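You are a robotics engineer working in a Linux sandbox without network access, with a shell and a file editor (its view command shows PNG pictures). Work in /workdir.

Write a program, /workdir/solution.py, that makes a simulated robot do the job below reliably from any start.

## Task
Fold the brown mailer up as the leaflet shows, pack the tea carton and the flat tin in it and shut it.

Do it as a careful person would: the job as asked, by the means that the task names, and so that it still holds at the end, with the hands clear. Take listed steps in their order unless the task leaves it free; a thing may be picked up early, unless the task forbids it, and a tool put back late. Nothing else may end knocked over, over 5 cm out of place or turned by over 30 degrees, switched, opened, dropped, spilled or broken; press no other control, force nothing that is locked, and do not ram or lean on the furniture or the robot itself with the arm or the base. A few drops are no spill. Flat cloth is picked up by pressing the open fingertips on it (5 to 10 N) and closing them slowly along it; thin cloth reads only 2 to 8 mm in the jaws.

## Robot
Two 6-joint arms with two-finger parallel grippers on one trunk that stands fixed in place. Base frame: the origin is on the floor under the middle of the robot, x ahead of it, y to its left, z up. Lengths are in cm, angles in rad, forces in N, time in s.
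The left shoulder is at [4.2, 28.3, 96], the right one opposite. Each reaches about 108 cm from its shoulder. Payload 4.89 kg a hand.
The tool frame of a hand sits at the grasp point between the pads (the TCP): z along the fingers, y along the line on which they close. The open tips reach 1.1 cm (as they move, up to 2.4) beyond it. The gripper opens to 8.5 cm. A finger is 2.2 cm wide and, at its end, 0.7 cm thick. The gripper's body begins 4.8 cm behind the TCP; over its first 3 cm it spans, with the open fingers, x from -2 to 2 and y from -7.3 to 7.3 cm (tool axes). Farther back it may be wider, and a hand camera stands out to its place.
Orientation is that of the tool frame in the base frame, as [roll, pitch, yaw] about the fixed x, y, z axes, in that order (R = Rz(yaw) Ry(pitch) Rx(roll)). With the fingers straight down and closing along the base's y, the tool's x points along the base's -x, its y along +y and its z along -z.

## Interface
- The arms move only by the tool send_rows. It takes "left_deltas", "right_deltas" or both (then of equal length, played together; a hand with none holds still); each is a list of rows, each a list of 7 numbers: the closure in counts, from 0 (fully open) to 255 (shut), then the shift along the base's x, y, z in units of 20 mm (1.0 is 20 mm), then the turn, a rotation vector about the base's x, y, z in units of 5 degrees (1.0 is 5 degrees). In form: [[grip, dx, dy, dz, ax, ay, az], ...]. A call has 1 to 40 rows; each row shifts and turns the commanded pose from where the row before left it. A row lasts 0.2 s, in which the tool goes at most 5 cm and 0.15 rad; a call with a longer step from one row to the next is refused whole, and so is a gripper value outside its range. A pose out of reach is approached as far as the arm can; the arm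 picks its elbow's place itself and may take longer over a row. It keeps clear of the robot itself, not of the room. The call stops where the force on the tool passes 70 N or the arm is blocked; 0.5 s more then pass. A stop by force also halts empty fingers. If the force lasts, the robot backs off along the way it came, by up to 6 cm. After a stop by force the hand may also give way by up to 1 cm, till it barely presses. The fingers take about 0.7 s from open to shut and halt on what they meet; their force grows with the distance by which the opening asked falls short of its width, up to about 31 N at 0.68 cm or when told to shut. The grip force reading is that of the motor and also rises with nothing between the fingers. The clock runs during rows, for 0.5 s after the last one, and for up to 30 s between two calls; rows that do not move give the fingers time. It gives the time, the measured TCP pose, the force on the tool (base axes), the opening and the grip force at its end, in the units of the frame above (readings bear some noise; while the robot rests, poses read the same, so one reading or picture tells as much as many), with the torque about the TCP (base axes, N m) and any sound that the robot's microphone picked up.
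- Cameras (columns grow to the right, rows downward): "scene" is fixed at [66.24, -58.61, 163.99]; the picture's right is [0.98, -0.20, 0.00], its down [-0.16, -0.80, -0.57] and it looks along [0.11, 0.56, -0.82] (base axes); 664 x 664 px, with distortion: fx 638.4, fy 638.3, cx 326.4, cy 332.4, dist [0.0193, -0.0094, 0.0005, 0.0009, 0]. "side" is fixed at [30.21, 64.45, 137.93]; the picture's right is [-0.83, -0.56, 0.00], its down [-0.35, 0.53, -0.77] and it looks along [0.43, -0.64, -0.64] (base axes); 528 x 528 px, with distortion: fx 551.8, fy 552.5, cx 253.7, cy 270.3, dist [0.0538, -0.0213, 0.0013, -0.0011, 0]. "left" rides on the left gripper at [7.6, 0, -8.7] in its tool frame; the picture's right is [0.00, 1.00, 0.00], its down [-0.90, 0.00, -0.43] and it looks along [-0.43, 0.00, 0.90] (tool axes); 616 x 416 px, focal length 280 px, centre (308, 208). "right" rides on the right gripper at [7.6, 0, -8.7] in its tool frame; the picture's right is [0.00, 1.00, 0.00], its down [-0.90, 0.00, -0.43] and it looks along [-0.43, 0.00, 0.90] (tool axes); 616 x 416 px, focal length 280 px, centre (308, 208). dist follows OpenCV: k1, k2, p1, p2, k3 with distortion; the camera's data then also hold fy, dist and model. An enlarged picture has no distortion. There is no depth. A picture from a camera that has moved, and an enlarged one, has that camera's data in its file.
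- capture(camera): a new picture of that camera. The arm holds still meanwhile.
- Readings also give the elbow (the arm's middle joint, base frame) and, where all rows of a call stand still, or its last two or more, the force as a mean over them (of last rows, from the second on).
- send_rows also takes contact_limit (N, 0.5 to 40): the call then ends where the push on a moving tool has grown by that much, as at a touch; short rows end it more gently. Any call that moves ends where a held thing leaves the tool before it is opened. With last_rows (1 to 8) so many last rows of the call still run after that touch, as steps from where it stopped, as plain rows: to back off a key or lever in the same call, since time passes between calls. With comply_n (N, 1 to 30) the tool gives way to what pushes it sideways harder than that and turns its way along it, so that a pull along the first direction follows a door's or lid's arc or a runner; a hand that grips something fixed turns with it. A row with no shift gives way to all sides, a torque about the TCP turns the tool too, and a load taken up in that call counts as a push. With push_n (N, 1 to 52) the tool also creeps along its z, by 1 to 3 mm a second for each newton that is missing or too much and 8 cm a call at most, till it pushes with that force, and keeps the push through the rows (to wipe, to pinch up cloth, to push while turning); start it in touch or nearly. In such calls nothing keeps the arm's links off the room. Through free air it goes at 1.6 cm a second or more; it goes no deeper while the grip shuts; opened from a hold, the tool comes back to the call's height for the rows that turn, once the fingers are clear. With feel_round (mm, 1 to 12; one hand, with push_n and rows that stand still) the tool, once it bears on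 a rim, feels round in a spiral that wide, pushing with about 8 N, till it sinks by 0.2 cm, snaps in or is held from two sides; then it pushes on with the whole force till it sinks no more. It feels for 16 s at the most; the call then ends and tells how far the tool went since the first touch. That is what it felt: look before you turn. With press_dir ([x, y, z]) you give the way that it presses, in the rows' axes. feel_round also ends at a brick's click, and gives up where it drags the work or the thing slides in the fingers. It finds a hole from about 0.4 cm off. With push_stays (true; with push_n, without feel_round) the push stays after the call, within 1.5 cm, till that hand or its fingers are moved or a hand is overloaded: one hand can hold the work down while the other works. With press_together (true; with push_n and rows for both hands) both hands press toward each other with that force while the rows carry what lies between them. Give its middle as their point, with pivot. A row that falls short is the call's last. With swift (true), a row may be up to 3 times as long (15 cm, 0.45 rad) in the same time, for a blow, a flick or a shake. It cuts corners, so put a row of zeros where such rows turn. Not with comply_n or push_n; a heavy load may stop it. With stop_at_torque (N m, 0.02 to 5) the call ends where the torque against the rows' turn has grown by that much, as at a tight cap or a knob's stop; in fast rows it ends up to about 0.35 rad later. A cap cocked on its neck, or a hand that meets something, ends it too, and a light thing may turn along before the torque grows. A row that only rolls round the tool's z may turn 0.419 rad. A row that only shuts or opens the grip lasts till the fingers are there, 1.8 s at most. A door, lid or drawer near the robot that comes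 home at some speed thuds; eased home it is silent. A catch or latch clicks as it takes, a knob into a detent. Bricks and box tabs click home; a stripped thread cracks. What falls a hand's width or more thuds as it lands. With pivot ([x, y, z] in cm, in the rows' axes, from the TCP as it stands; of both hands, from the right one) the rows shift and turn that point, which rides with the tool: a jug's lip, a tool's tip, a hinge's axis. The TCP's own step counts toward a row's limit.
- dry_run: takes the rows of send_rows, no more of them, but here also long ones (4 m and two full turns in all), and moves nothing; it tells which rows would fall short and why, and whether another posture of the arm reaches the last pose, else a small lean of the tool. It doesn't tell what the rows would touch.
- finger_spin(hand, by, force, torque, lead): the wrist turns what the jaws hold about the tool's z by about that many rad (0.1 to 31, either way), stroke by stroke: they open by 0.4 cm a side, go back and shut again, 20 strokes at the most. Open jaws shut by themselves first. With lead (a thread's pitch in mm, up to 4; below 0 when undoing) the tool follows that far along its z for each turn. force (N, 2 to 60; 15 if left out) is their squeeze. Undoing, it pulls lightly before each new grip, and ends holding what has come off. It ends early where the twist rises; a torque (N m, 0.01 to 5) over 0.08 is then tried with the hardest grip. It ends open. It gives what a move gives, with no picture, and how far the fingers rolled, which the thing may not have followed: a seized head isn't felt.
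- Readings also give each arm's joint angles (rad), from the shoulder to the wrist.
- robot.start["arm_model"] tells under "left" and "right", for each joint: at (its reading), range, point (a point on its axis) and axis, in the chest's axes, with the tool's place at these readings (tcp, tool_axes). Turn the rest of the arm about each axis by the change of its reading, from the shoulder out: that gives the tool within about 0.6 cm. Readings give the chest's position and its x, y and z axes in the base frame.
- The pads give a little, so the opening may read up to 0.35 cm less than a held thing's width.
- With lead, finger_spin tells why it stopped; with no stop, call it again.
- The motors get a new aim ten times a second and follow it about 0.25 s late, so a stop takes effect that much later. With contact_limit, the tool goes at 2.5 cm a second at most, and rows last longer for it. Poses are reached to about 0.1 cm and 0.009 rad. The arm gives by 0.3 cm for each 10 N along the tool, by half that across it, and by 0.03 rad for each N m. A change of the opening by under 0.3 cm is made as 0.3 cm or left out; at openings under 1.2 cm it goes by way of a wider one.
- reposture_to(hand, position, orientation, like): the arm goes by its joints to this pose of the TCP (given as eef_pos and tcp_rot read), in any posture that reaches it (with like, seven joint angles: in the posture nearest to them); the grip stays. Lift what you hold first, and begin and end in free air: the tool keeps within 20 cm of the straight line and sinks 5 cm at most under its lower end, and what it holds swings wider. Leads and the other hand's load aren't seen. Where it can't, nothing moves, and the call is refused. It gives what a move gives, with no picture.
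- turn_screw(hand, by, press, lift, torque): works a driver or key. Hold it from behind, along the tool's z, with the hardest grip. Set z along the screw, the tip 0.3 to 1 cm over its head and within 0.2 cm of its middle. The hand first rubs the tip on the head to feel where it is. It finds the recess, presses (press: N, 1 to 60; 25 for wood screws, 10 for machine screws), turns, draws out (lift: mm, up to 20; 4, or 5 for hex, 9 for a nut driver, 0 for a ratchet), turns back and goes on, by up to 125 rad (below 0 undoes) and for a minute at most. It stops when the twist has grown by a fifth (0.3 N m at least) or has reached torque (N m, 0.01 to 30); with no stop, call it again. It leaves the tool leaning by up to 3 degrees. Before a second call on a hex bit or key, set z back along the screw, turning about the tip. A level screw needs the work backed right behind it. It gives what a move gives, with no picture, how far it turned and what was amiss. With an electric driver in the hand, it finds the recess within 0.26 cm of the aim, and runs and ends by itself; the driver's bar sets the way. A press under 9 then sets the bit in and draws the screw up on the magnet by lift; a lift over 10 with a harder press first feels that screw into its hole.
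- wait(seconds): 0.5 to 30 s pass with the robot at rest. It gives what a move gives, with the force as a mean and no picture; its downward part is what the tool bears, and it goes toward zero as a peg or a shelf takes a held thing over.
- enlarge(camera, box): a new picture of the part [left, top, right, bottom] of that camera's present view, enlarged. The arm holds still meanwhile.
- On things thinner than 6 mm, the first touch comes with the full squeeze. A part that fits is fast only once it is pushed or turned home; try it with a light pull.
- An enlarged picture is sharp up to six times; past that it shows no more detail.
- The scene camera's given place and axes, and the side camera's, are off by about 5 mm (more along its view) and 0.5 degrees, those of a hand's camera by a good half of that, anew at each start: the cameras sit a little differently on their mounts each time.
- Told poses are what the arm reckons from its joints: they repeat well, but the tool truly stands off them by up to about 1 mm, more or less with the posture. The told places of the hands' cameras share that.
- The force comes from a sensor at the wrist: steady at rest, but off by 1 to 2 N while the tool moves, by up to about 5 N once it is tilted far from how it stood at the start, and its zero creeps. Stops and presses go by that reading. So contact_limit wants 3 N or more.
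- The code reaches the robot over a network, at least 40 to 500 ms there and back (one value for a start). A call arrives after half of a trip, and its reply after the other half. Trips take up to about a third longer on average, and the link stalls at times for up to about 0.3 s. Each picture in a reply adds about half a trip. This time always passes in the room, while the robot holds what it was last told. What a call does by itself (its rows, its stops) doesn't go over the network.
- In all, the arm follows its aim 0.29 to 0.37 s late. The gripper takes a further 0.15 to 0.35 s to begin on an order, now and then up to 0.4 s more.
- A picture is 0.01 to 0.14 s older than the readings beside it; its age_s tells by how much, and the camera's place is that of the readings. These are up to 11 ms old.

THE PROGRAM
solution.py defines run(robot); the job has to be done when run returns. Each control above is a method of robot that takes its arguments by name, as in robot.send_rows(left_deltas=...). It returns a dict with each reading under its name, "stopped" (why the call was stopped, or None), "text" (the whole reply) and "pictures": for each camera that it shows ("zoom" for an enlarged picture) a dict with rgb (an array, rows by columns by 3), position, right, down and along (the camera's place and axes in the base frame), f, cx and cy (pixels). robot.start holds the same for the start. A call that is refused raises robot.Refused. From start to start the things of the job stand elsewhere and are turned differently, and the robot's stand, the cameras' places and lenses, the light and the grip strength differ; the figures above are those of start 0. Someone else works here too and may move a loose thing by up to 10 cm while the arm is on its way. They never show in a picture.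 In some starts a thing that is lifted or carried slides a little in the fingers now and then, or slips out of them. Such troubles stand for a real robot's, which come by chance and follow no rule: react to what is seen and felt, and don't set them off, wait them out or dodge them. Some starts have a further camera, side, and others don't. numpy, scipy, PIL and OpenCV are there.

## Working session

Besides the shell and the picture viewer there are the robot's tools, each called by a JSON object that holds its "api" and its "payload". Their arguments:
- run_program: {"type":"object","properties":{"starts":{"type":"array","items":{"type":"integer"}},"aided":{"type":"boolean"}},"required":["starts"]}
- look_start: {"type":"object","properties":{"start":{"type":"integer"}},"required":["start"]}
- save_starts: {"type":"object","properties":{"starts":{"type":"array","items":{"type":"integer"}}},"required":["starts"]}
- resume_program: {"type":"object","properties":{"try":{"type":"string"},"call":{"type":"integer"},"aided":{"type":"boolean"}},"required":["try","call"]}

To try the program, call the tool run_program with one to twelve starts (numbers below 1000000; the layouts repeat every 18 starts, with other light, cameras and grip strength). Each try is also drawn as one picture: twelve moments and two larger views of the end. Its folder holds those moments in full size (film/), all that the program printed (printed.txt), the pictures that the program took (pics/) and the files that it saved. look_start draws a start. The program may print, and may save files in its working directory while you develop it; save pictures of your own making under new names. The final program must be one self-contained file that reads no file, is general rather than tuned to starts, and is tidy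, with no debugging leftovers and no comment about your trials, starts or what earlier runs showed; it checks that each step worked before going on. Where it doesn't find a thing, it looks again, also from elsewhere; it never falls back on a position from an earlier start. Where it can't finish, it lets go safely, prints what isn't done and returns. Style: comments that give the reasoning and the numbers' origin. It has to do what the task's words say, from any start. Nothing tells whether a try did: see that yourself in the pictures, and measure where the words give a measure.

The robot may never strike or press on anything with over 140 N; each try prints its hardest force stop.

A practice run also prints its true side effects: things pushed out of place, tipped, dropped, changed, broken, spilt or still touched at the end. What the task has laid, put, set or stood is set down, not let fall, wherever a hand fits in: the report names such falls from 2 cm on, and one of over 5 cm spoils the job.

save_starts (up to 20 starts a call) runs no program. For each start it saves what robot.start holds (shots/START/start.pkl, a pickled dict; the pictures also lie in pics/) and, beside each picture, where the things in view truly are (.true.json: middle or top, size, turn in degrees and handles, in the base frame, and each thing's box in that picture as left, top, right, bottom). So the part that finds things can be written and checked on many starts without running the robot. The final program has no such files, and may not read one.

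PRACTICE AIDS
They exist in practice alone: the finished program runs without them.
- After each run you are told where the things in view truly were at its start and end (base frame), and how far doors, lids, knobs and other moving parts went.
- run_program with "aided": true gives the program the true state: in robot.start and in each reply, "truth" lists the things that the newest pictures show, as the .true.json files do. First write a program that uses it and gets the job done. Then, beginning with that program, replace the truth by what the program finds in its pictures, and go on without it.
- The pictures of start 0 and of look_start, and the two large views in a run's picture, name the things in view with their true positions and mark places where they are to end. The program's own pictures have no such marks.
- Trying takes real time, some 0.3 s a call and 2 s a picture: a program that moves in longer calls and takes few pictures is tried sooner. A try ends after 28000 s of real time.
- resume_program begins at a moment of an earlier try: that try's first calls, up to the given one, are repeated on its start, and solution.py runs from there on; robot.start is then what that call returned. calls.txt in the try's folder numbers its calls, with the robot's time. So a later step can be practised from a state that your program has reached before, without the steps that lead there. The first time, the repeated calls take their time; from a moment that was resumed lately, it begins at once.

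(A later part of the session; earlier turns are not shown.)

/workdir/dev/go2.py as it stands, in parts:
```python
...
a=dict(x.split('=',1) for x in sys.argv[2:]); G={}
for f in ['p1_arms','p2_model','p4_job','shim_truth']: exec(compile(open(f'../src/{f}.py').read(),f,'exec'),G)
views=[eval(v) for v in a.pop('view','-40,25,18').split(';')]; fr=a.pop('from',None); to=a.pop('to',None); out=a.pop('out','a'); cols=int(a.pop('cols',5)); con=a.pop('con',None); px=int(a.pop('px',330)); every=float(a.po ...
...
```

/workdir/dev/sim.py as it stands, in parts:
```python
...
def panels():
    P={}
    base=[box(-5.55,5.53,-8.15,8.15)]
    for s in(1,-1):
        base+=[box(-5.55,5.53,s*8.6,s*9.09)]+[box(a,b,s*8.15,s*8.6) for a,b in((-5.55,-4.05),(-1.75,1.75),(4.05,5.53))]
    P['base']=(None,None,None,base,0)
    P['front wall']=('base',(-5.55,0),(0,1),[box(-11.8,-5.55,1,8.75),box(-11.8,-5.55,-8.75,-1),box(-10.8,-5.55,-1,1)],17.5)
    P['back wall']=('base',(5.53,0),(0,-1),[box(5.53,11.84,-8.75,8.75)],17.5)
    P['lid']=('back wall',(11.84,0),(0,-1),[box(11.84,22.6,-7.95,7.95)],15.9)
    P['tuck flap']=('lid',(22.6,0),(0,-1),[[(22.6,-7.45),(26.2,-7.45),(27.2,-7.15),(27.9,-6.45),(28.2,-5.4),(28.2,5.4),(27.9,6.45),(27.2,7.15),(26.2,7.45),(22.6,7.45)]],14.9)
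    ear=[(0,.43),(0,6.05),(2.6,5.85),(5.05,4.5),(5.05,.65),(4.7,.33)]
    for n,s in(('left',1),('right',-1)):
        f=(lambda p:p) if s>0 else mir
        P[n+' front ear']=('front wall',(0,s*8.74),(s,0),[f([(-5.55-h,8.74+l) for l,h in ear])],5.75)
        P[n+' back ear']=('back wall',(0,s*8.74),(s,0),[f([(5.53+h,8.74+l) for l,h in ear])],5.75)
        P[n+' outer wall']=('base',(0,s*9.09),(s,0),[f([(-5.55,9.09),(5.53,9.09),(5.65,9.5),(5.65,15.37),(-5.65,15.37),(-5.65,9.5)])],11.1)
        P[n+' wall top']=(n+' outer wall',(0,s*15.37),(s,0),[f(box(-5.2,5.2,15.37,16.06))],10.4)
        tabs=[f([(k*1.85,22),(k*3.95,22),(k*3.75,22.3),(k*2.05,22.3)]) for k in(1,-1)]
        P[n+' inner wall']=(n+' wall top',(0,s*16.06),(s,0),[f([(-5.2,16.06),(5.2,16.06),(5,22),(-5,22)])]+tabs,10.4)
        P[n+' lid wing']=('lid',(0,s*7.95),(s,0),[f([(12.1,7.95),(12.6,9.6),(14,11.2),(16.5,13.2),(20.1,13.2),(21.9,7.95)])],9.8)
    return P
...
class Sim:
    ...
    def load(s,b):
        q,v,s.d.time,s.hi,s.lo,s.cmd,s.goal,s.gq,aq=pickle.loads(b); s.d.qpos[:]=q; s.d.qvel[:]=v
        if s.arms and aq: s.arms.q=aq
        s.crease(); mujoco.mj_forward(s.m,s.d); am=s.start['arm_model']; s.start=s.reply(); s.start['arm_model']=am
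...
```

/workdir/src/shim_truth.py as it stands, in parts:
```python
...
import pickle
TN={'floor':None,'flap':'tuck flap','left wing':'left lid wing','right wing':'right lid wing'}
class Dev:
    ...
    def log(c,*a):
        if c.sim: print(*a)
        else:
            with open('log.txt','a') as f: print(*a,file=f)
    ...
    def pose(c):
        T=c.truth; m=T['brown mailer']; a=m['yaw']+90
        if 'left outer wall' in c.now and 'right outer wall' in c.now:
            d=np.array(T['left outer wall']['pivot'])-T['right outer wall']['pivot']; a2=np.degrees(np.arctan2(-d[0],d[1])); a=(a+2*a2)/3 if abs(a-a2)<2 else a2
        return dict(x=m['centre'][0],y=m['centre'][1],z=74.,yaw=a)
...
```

View /workdir/dev/out/a.png

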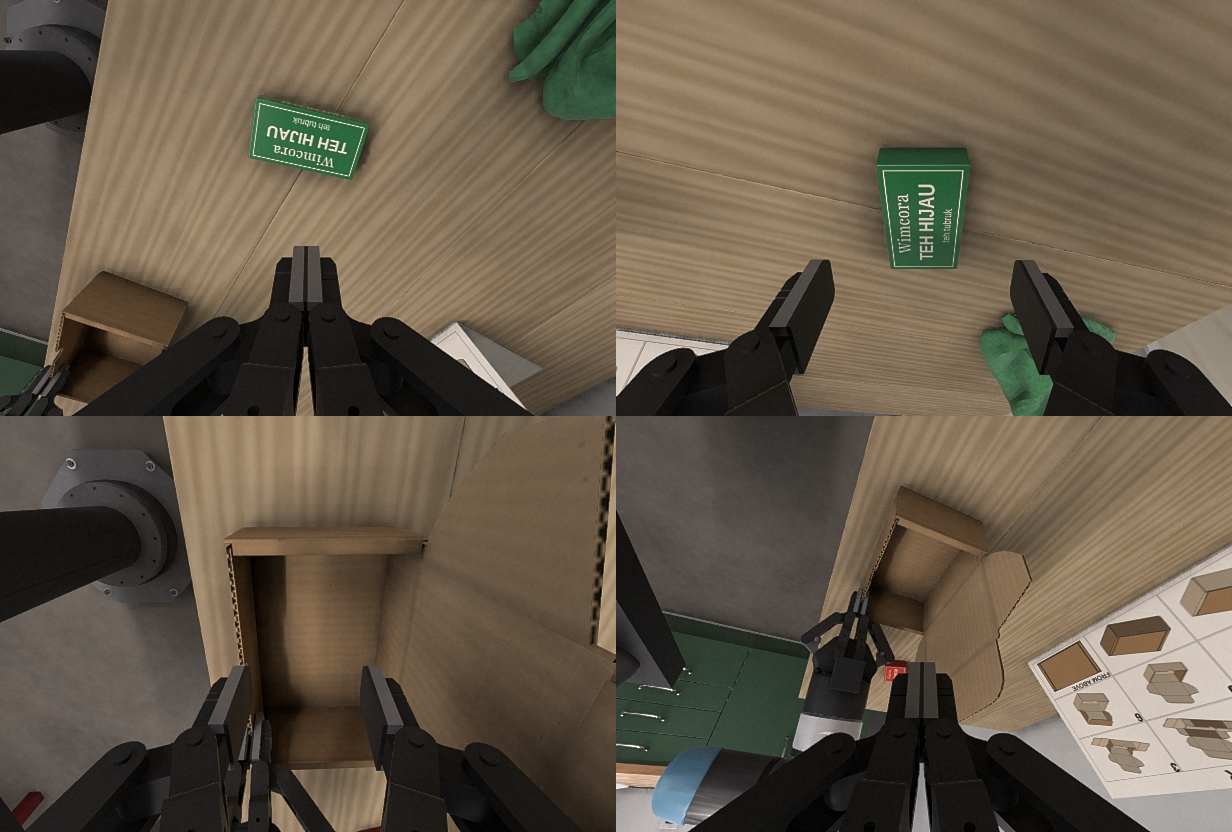

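```bash
cd /workdir/runs; python - <<'E'
import pickle,glob,numpy as np
np.set_printoptions(precision=1,suppress=True)
for r in sorted(glob.glob('020*')):
    last={}
    for f in sorted(glob.glob(r+'/look*.pkl')):
        d=pickle.load(open(f,'rb'))
        for n in('tea carton','flat tin'):
            if n in d['now']:
                c=np.array(d['truth'][n]['centre'])
                if n not in last or np.linalg.norm(c-last[n])>.3: print(r,f[-6:-4],d['where'][:2],n,c,d['truth'][n]['yaw'],d['pose'][0])
                last[n]=c
E
grep -h MOVED */log.txt | head; grep -l -i "moved by\|someone" */printed.txt */calls.txt | head
```

```text
020_start0 00 ['survey'] tea carton [76.5 32.1 75. ] 114.0 [ 52.   21.3 114.3]
020_start0 00 ['survey'] flat tin [ 72.8 -36.4  74.9] -150.0 [ 52.   21.3 114.3]
020_start20 00 ['survey'] tea carton [42.1 27.8 75. ] 133.0 [ 52.   21.4 114.4]
020_start20 00 ['survey'] flat tin [ 36.6 -34.6  74.9] -169.0 [ 52.   21.4 114.4]
020_start20 28 ['pack_tea'] tea carton [46.8 -4.3 85. ] 90.0 [46.6 -1.2 88.1]
020_start20 29 ['pack_tea', 'look'] tea carton [48.4 -4.1 75.3] 90.0 [ 43.1  10.5 102.9]
020_start20 33 ['pack_tin'] flat tin [47.8 -4.6 86.4] 179.0 [47.6 -4.6 88.2]
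020_start20 34 ['pack_tin', 'look'] flat tin [48.8 -4.6 77.2] 179.0 [ 42.7 -19.9 102.8]
020_start20 42 ['shut', 'look'] tea carton [48.7 -4.  75.3] 91.0 [ 43.2  10.9 102.9]
020_start20 42 ['shut', 'look'] flat tin [49.1 -4.5 77.2] -180.0 [ 43.2  10.9 102.9]
020_start27 00 ['survey'] tea carton [34.4 35.1 75. ] -79.0 [ 52.   21.3 114.3]
020_start27 00 ['survey'] flat tin [ 37.5 -28.   74.9] 96.0 [ 52.   21.3 114.3]
020_start31 00 ['survey'] tea carton [37.  27.4 75. ] -23.0 [ 52.   21.3 114.3]
020_start31 00 ['survey'] flat tin [ 43.2 -38.3  74.9] 48.0 [ 52.   21.3 114.3]
020_start31 33 ['pack_tin'] flat tin [47.2 -4.6 86.3] -3.0 [47.2 -4.6 88.2]
020_start31 34 ['pack_tin', 'look'] flat tin [48.2 -4.7 75.2] -4.0 [ 41.5 -19.8 102.9]
020_start31 36 ['fold_wing', 'look'] flat tin [46.1 -0.7 75.2] -17.0 [ 41.5 -19.6 102.8]
020_start32 00 ['survey'] tea carton [62.2 36.9 75. ] -163.0 [ 52.   21.4 114.4]
020_start32 00 ['survey'] flat tin [ 63.2 -33.3  74.9] 107.0 [ 52.   21.4 114.4]
020_start32 28 ['pack_tea'] tea carton [63.2 41.8 75. ] -165.0 [52.3  3.6 88. ]
020_start32 33 ['pack_tin'] flat tin [53.4  0.2 85.8] 0.0 [53.2  0.2 88.1]
020_start32 34 ['pack_tin', 'look'] flat tin [54.4  0.2 75.2] 0.0 [ 48.7 -15.3 102.9]
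020_start32 42 ['shut', 'look'] flat tin [54.6  0.3 75.2] 1.0 [ 48.3  15.2 102.7]
020_start8 00 ['survey'] tea carton [58.1 31.5 75. ] -64.0 [ 52.   21.4 114.3]
020_start8 00 ['survey'] flat tin [ 62.  -36.5  74.9] 155.0 [ 52.   21.4 114.3]
020_start8 28 ['pack_tea'] tea carton [57.2 -2.6 85.2] -98.0 [57.6  0.5 87.9]
020_start8 29 ['pack_tea', 'look'] tea carton [58.9 -2.5 75.3] -97.0 [ 55.7  12.6 102.8]
020_start8 33 ['pack_tin'] flat tin [57.9 -3.  86.3] 171.0 [57.6 -2.9 88.2]
020_start8 34 ['pack_tin', 'look'] flat tin [58.9 -3.1 77.2] 171.0 [ 50.8 -17.6 102.8]
020_start8 42 ['shut', 'look'] tea carton [56.5 -1.9 75.3] -98.0 [ 55.6  13.  102.9]
020_start8 42 ['shut', 'look'] flat tin [56.5 -2.5 77.2] 169.0 [ 55.6  13.  102.9]
   MOVED brown mailer (array([43.9,  2.9, 74.2]), 207.7, np.float64(16.820585602172116)) [45.9  2.4 74.2] 211.0 [18. 16.]
   MOVED flat tin (array([48.2, -4.7, 75.2]), 496.3, np.float64(15.724191553145104)) [46.3 -1.9 75.2] 499.2 [14. 19.]
   MOVED brown mailer (array([47.9, -5. , 74.1]), 496.3, np.float64(16.72089112457826)) [45.8 -2.2 74.1] 499.2 [15. 19.]
   MOVED brown mailer (array([54.4, -2. , 74.2]), 187.4, np.float64(16.78853477823482)) [56.8 -2.7 75.2] 190.0 [18. 16.]
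```

```bash
cd /workdir/dev; cat > ds.py <<'E'
"""dataset helpers"""
import pickle,glob,sys,time,numpy as np,cv2
np.set_printoptions(precision=2,suppress=True,linewidth=200)
G={}
def src(*parts):
    for f in parts: exec(compile(open(f'/workdir/src/{f}.py').read(),f,'exec'),G)
src('p1_arms','p2_model')
TN={'floor':None,'flap':'tuck flap','left wing':'left lid wing','right wing':'right lid wing'}
def truth(d):
    T=d['truth']; m=T['brown mailer']; a=m['yaw']+90
    if 'left outer wall' in d['now'] and 'right outer wall' in d['now']:
        v=np.array(T['left outer wall']['pivot'])-T['right outer wall']['pivot']; a2=np.degrees(np.arctan2(-v[0],v[1])); a=(a+2*a2)/3 if abs(a-a2)<2 else a2
    s=dict.fromkeys(G['PANELS'],0.); s.update(x=m['centre'][0],y=m['centre'][1],z=74.,yaw=a)
    s.update({n:T[TN.get(n,n)]['now'] for n in G['PANELS'] if TN.get(n,n) in T}); return s
def run(name): return [pickle.load(open(f,'rb')) for f in sorted(glob.glob(f'/workdir/runs/{name}/look*.pkl'))]
def sheet(ims,cols=3,out='a'):
    ims=list(ims)
    while len(ims)%cols: ims.append(ims[0]*0)
    cv2.imwrite(f'/workdir/dev/out/{out}.png',np.vstack([np.hstack(ims[i:i+cols]) for i in range(0,len(ims),cols)])[...,::-1])
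def label(im,t):
    im=np.ascontiguousarray(im).copy(); cv2.putText(im,t,(4,14),0,.45,(0,0,0),3); cv2.putText(im,t,(4,14),0,.45,(255,255,0),1); return im
E
python - <<'E'
from ds import *
D=run('020_start20')
print({k:v for k,v in D[0]['picture'].items() if k!='rgb'})
for i,d in enumerate(D): print(i,d['hand'][0],d['where'][0],end='; ')
sheet([label(d['picture']['rgb'],f"{i} {d['where'][0]}") for i,d in enumerate(D) if i in(0,1,2,3,4,5,6,7,8)])
sheet([label(d['picture']['rgb'],f"{i} {d['where'][0]}") for i,d in enumerate(D) if i in range(10,22)],out='b')
E
```

```text
{'position': array([ 52.03,  30.04, 122.  ]), 'right': array([ 1., -0., -0.]), 'down': array([ 0.  , -0.84,  0.54]), 'along': array([-0.  , -0.54, -0.84]), 'f': 279.9, 'cx': 308.0, 'cy': 208.0, 'age_s': 0.04}
0 l survey; 1 r survey; 2 l survey; 3 r survey; 4 l survey; 5 r survey; 6 l look; 7 l look; 8 l crease_walls; 9 l crease_walls; 10 l fold_front_wall; 11 l fold_front_wall; 12 r fold_back_wall; 13 r fold_back_wall; 14 r fold_ears; 15 r fold_ears; 16 l fold_ears; 17 l fold_ears; 18 l crease_side; 19 l crease_side; 20 l roll_side; 21 l roll_side; 22 r crease_side; 23 r crease_side; 24 r roll_side; 25 r roll_side; 26 l pack_tea; 27 l pack_tea; 28 l pack_tea; 29 l pack_tea; 30 l pack_tea; 31 r pack_tin; 32 r pack_tin; 33 r pack_tin; 34 r pack_tin; 35 r pack_tin; 36 r fold_wing; 37 r fold_wing; 38 l fold_wing; 39 l fold_wing; 40 l crease_flap; 41 l crease_flap; 42 l shut; 43 l shut; 
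```

View /workdir/dev/out/a.png

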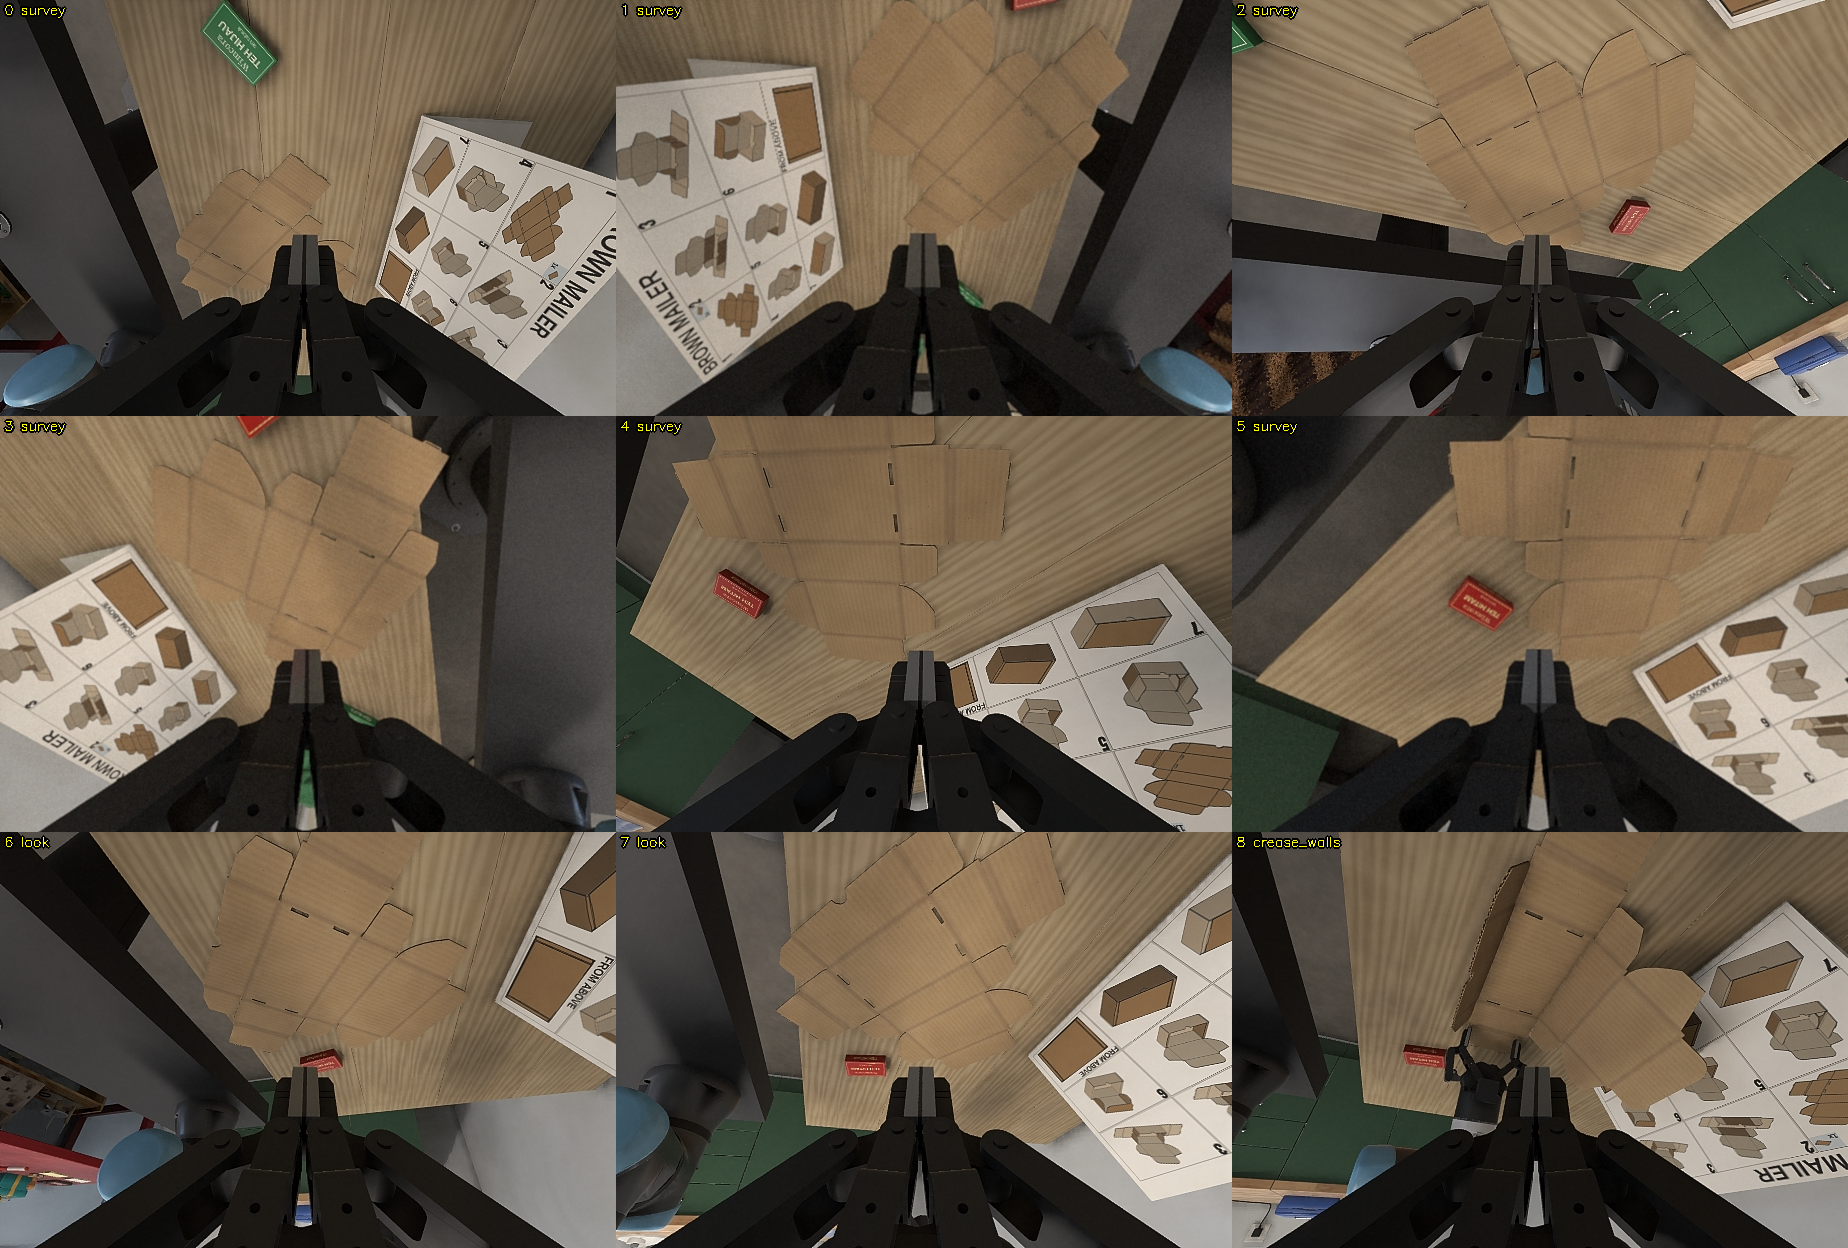

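View /workdir/dev/out/b.png

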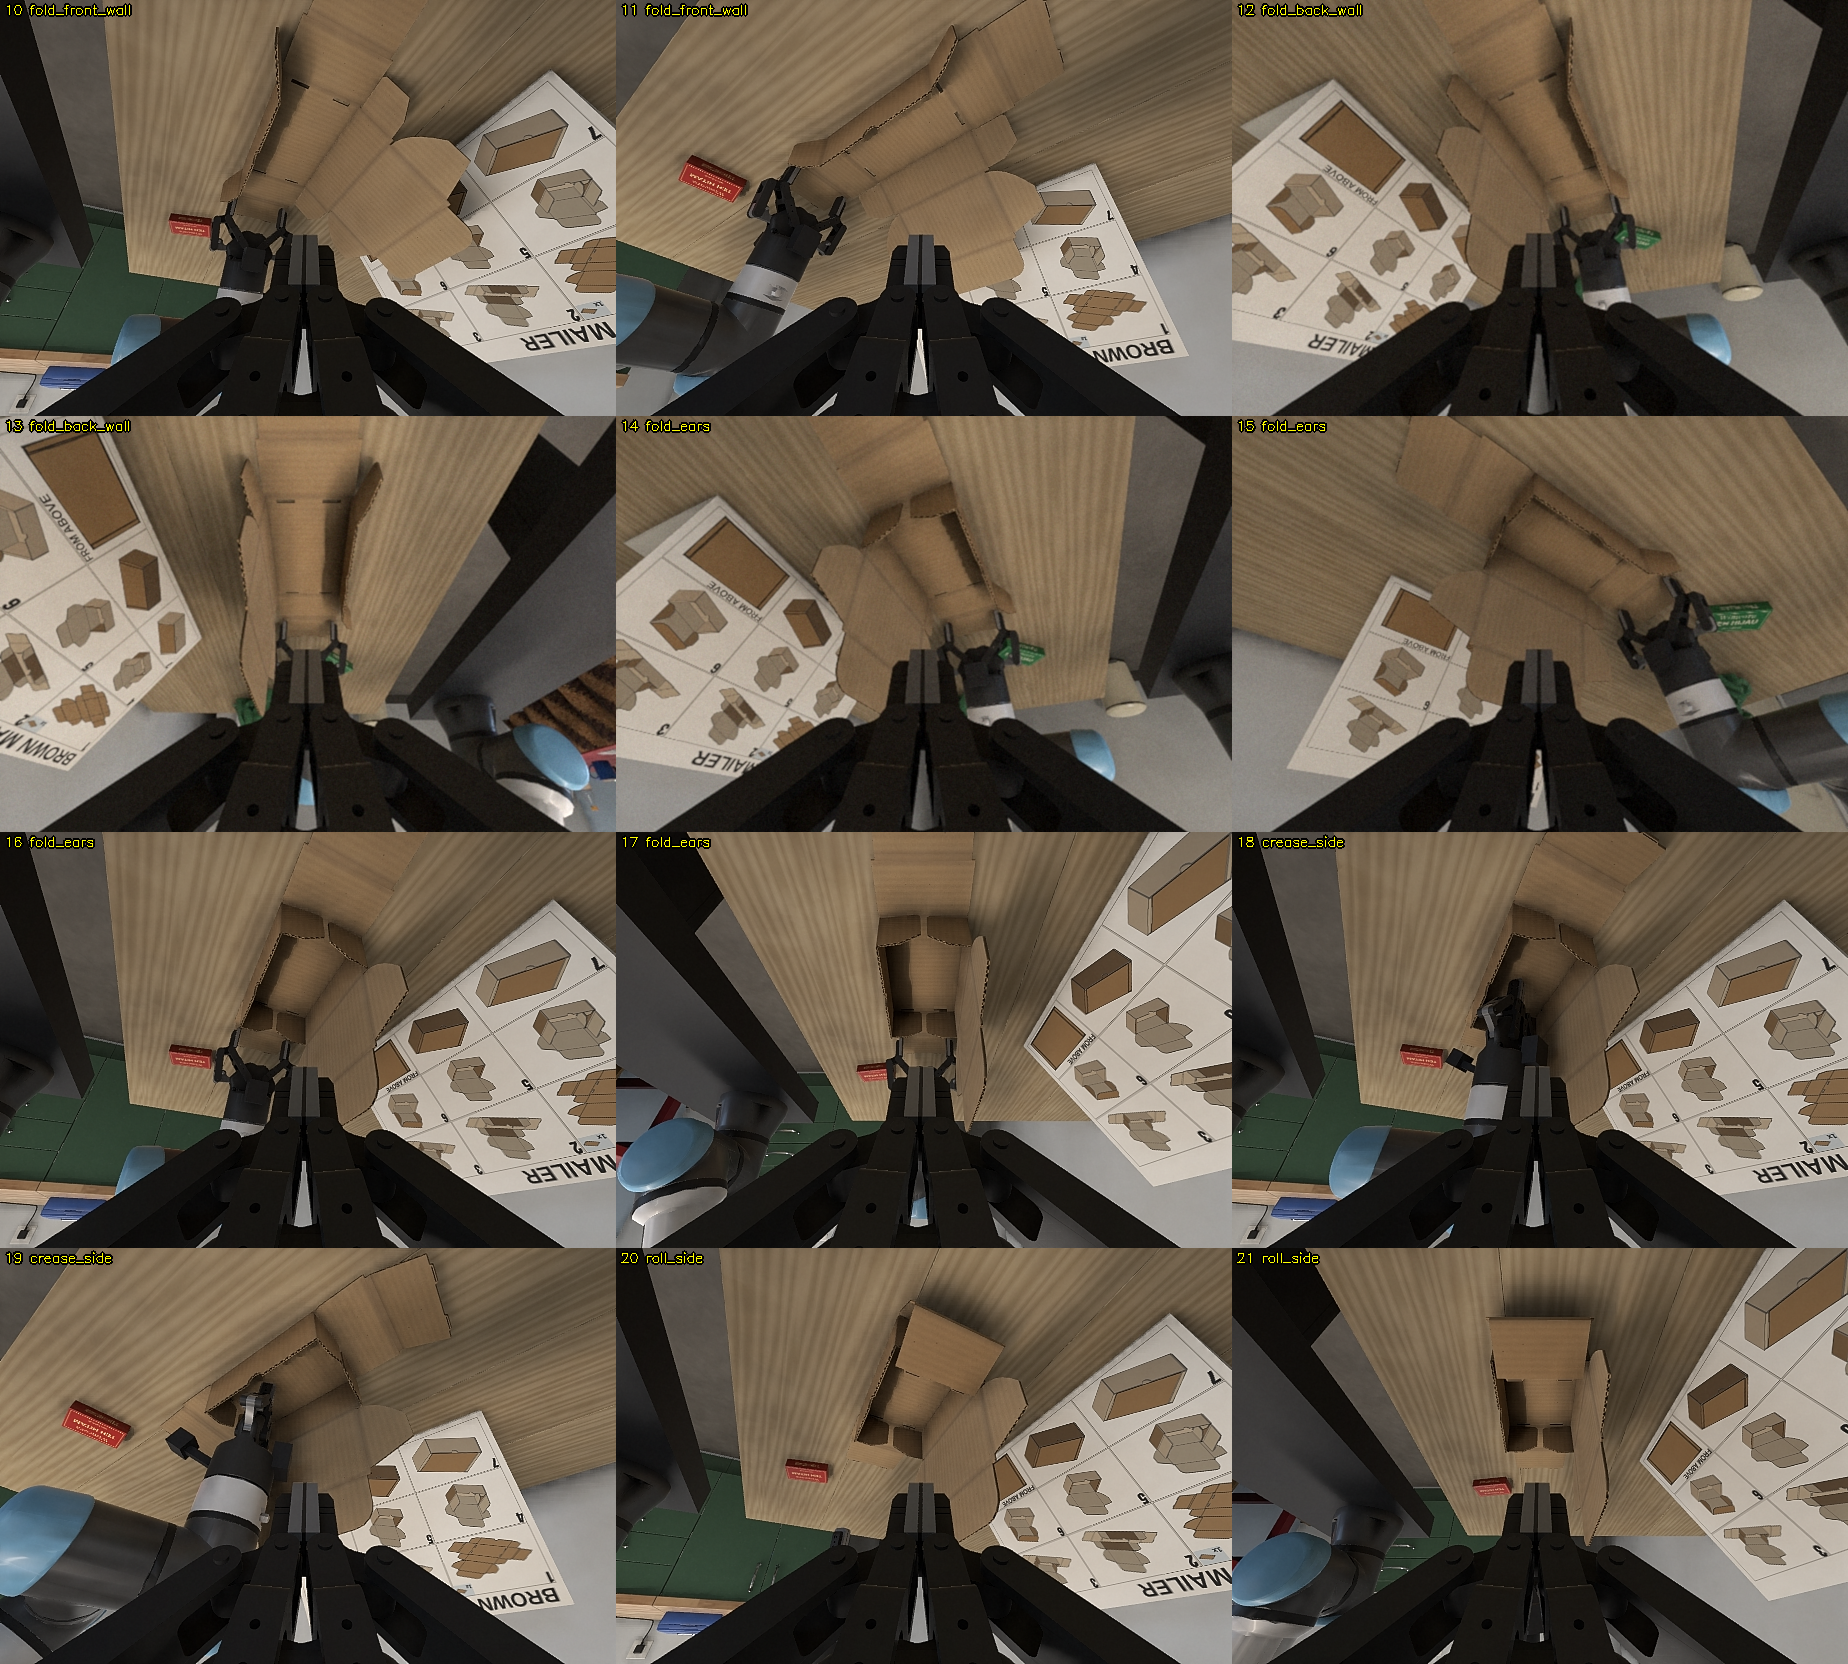

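```bash
cd /workdir/dev; python - <<'E'
from ds import *
def chroma(rgb,s=1.0):
    f=cv2.GaussianBlur(rgb.astype(np.float32),(0,0),s)+2; L=np.log(f); return L[...,0]-L[...,1],L[...,1]-L[...,2]
def show(d):
    a,b=chroma(d['picture']['rgb']); m=np.median(a[:240][(a[:240]>.1)&(b[:240]>.15)])
    g=np.clip((a-m+.07)/.2,0,1)*255; return np.repeat(g.astype(np.uint8)[:290,:,None],3,2)
D=run('020_start20'); E=run('020_start8')
sheet([show(D[i]) for i in(2,3,5,10,12,13,14,16,19,20,24,34)]+[show(E[i]) for i in(2,3,12)])
sheet([label(d['picture']['rgb'][:290],f"{i} {d['where'][0]}") for i,d in enumerate(D) if i in range(24,44) and i not in(27,32)],out='b')
E
```

```text
(no output)
```

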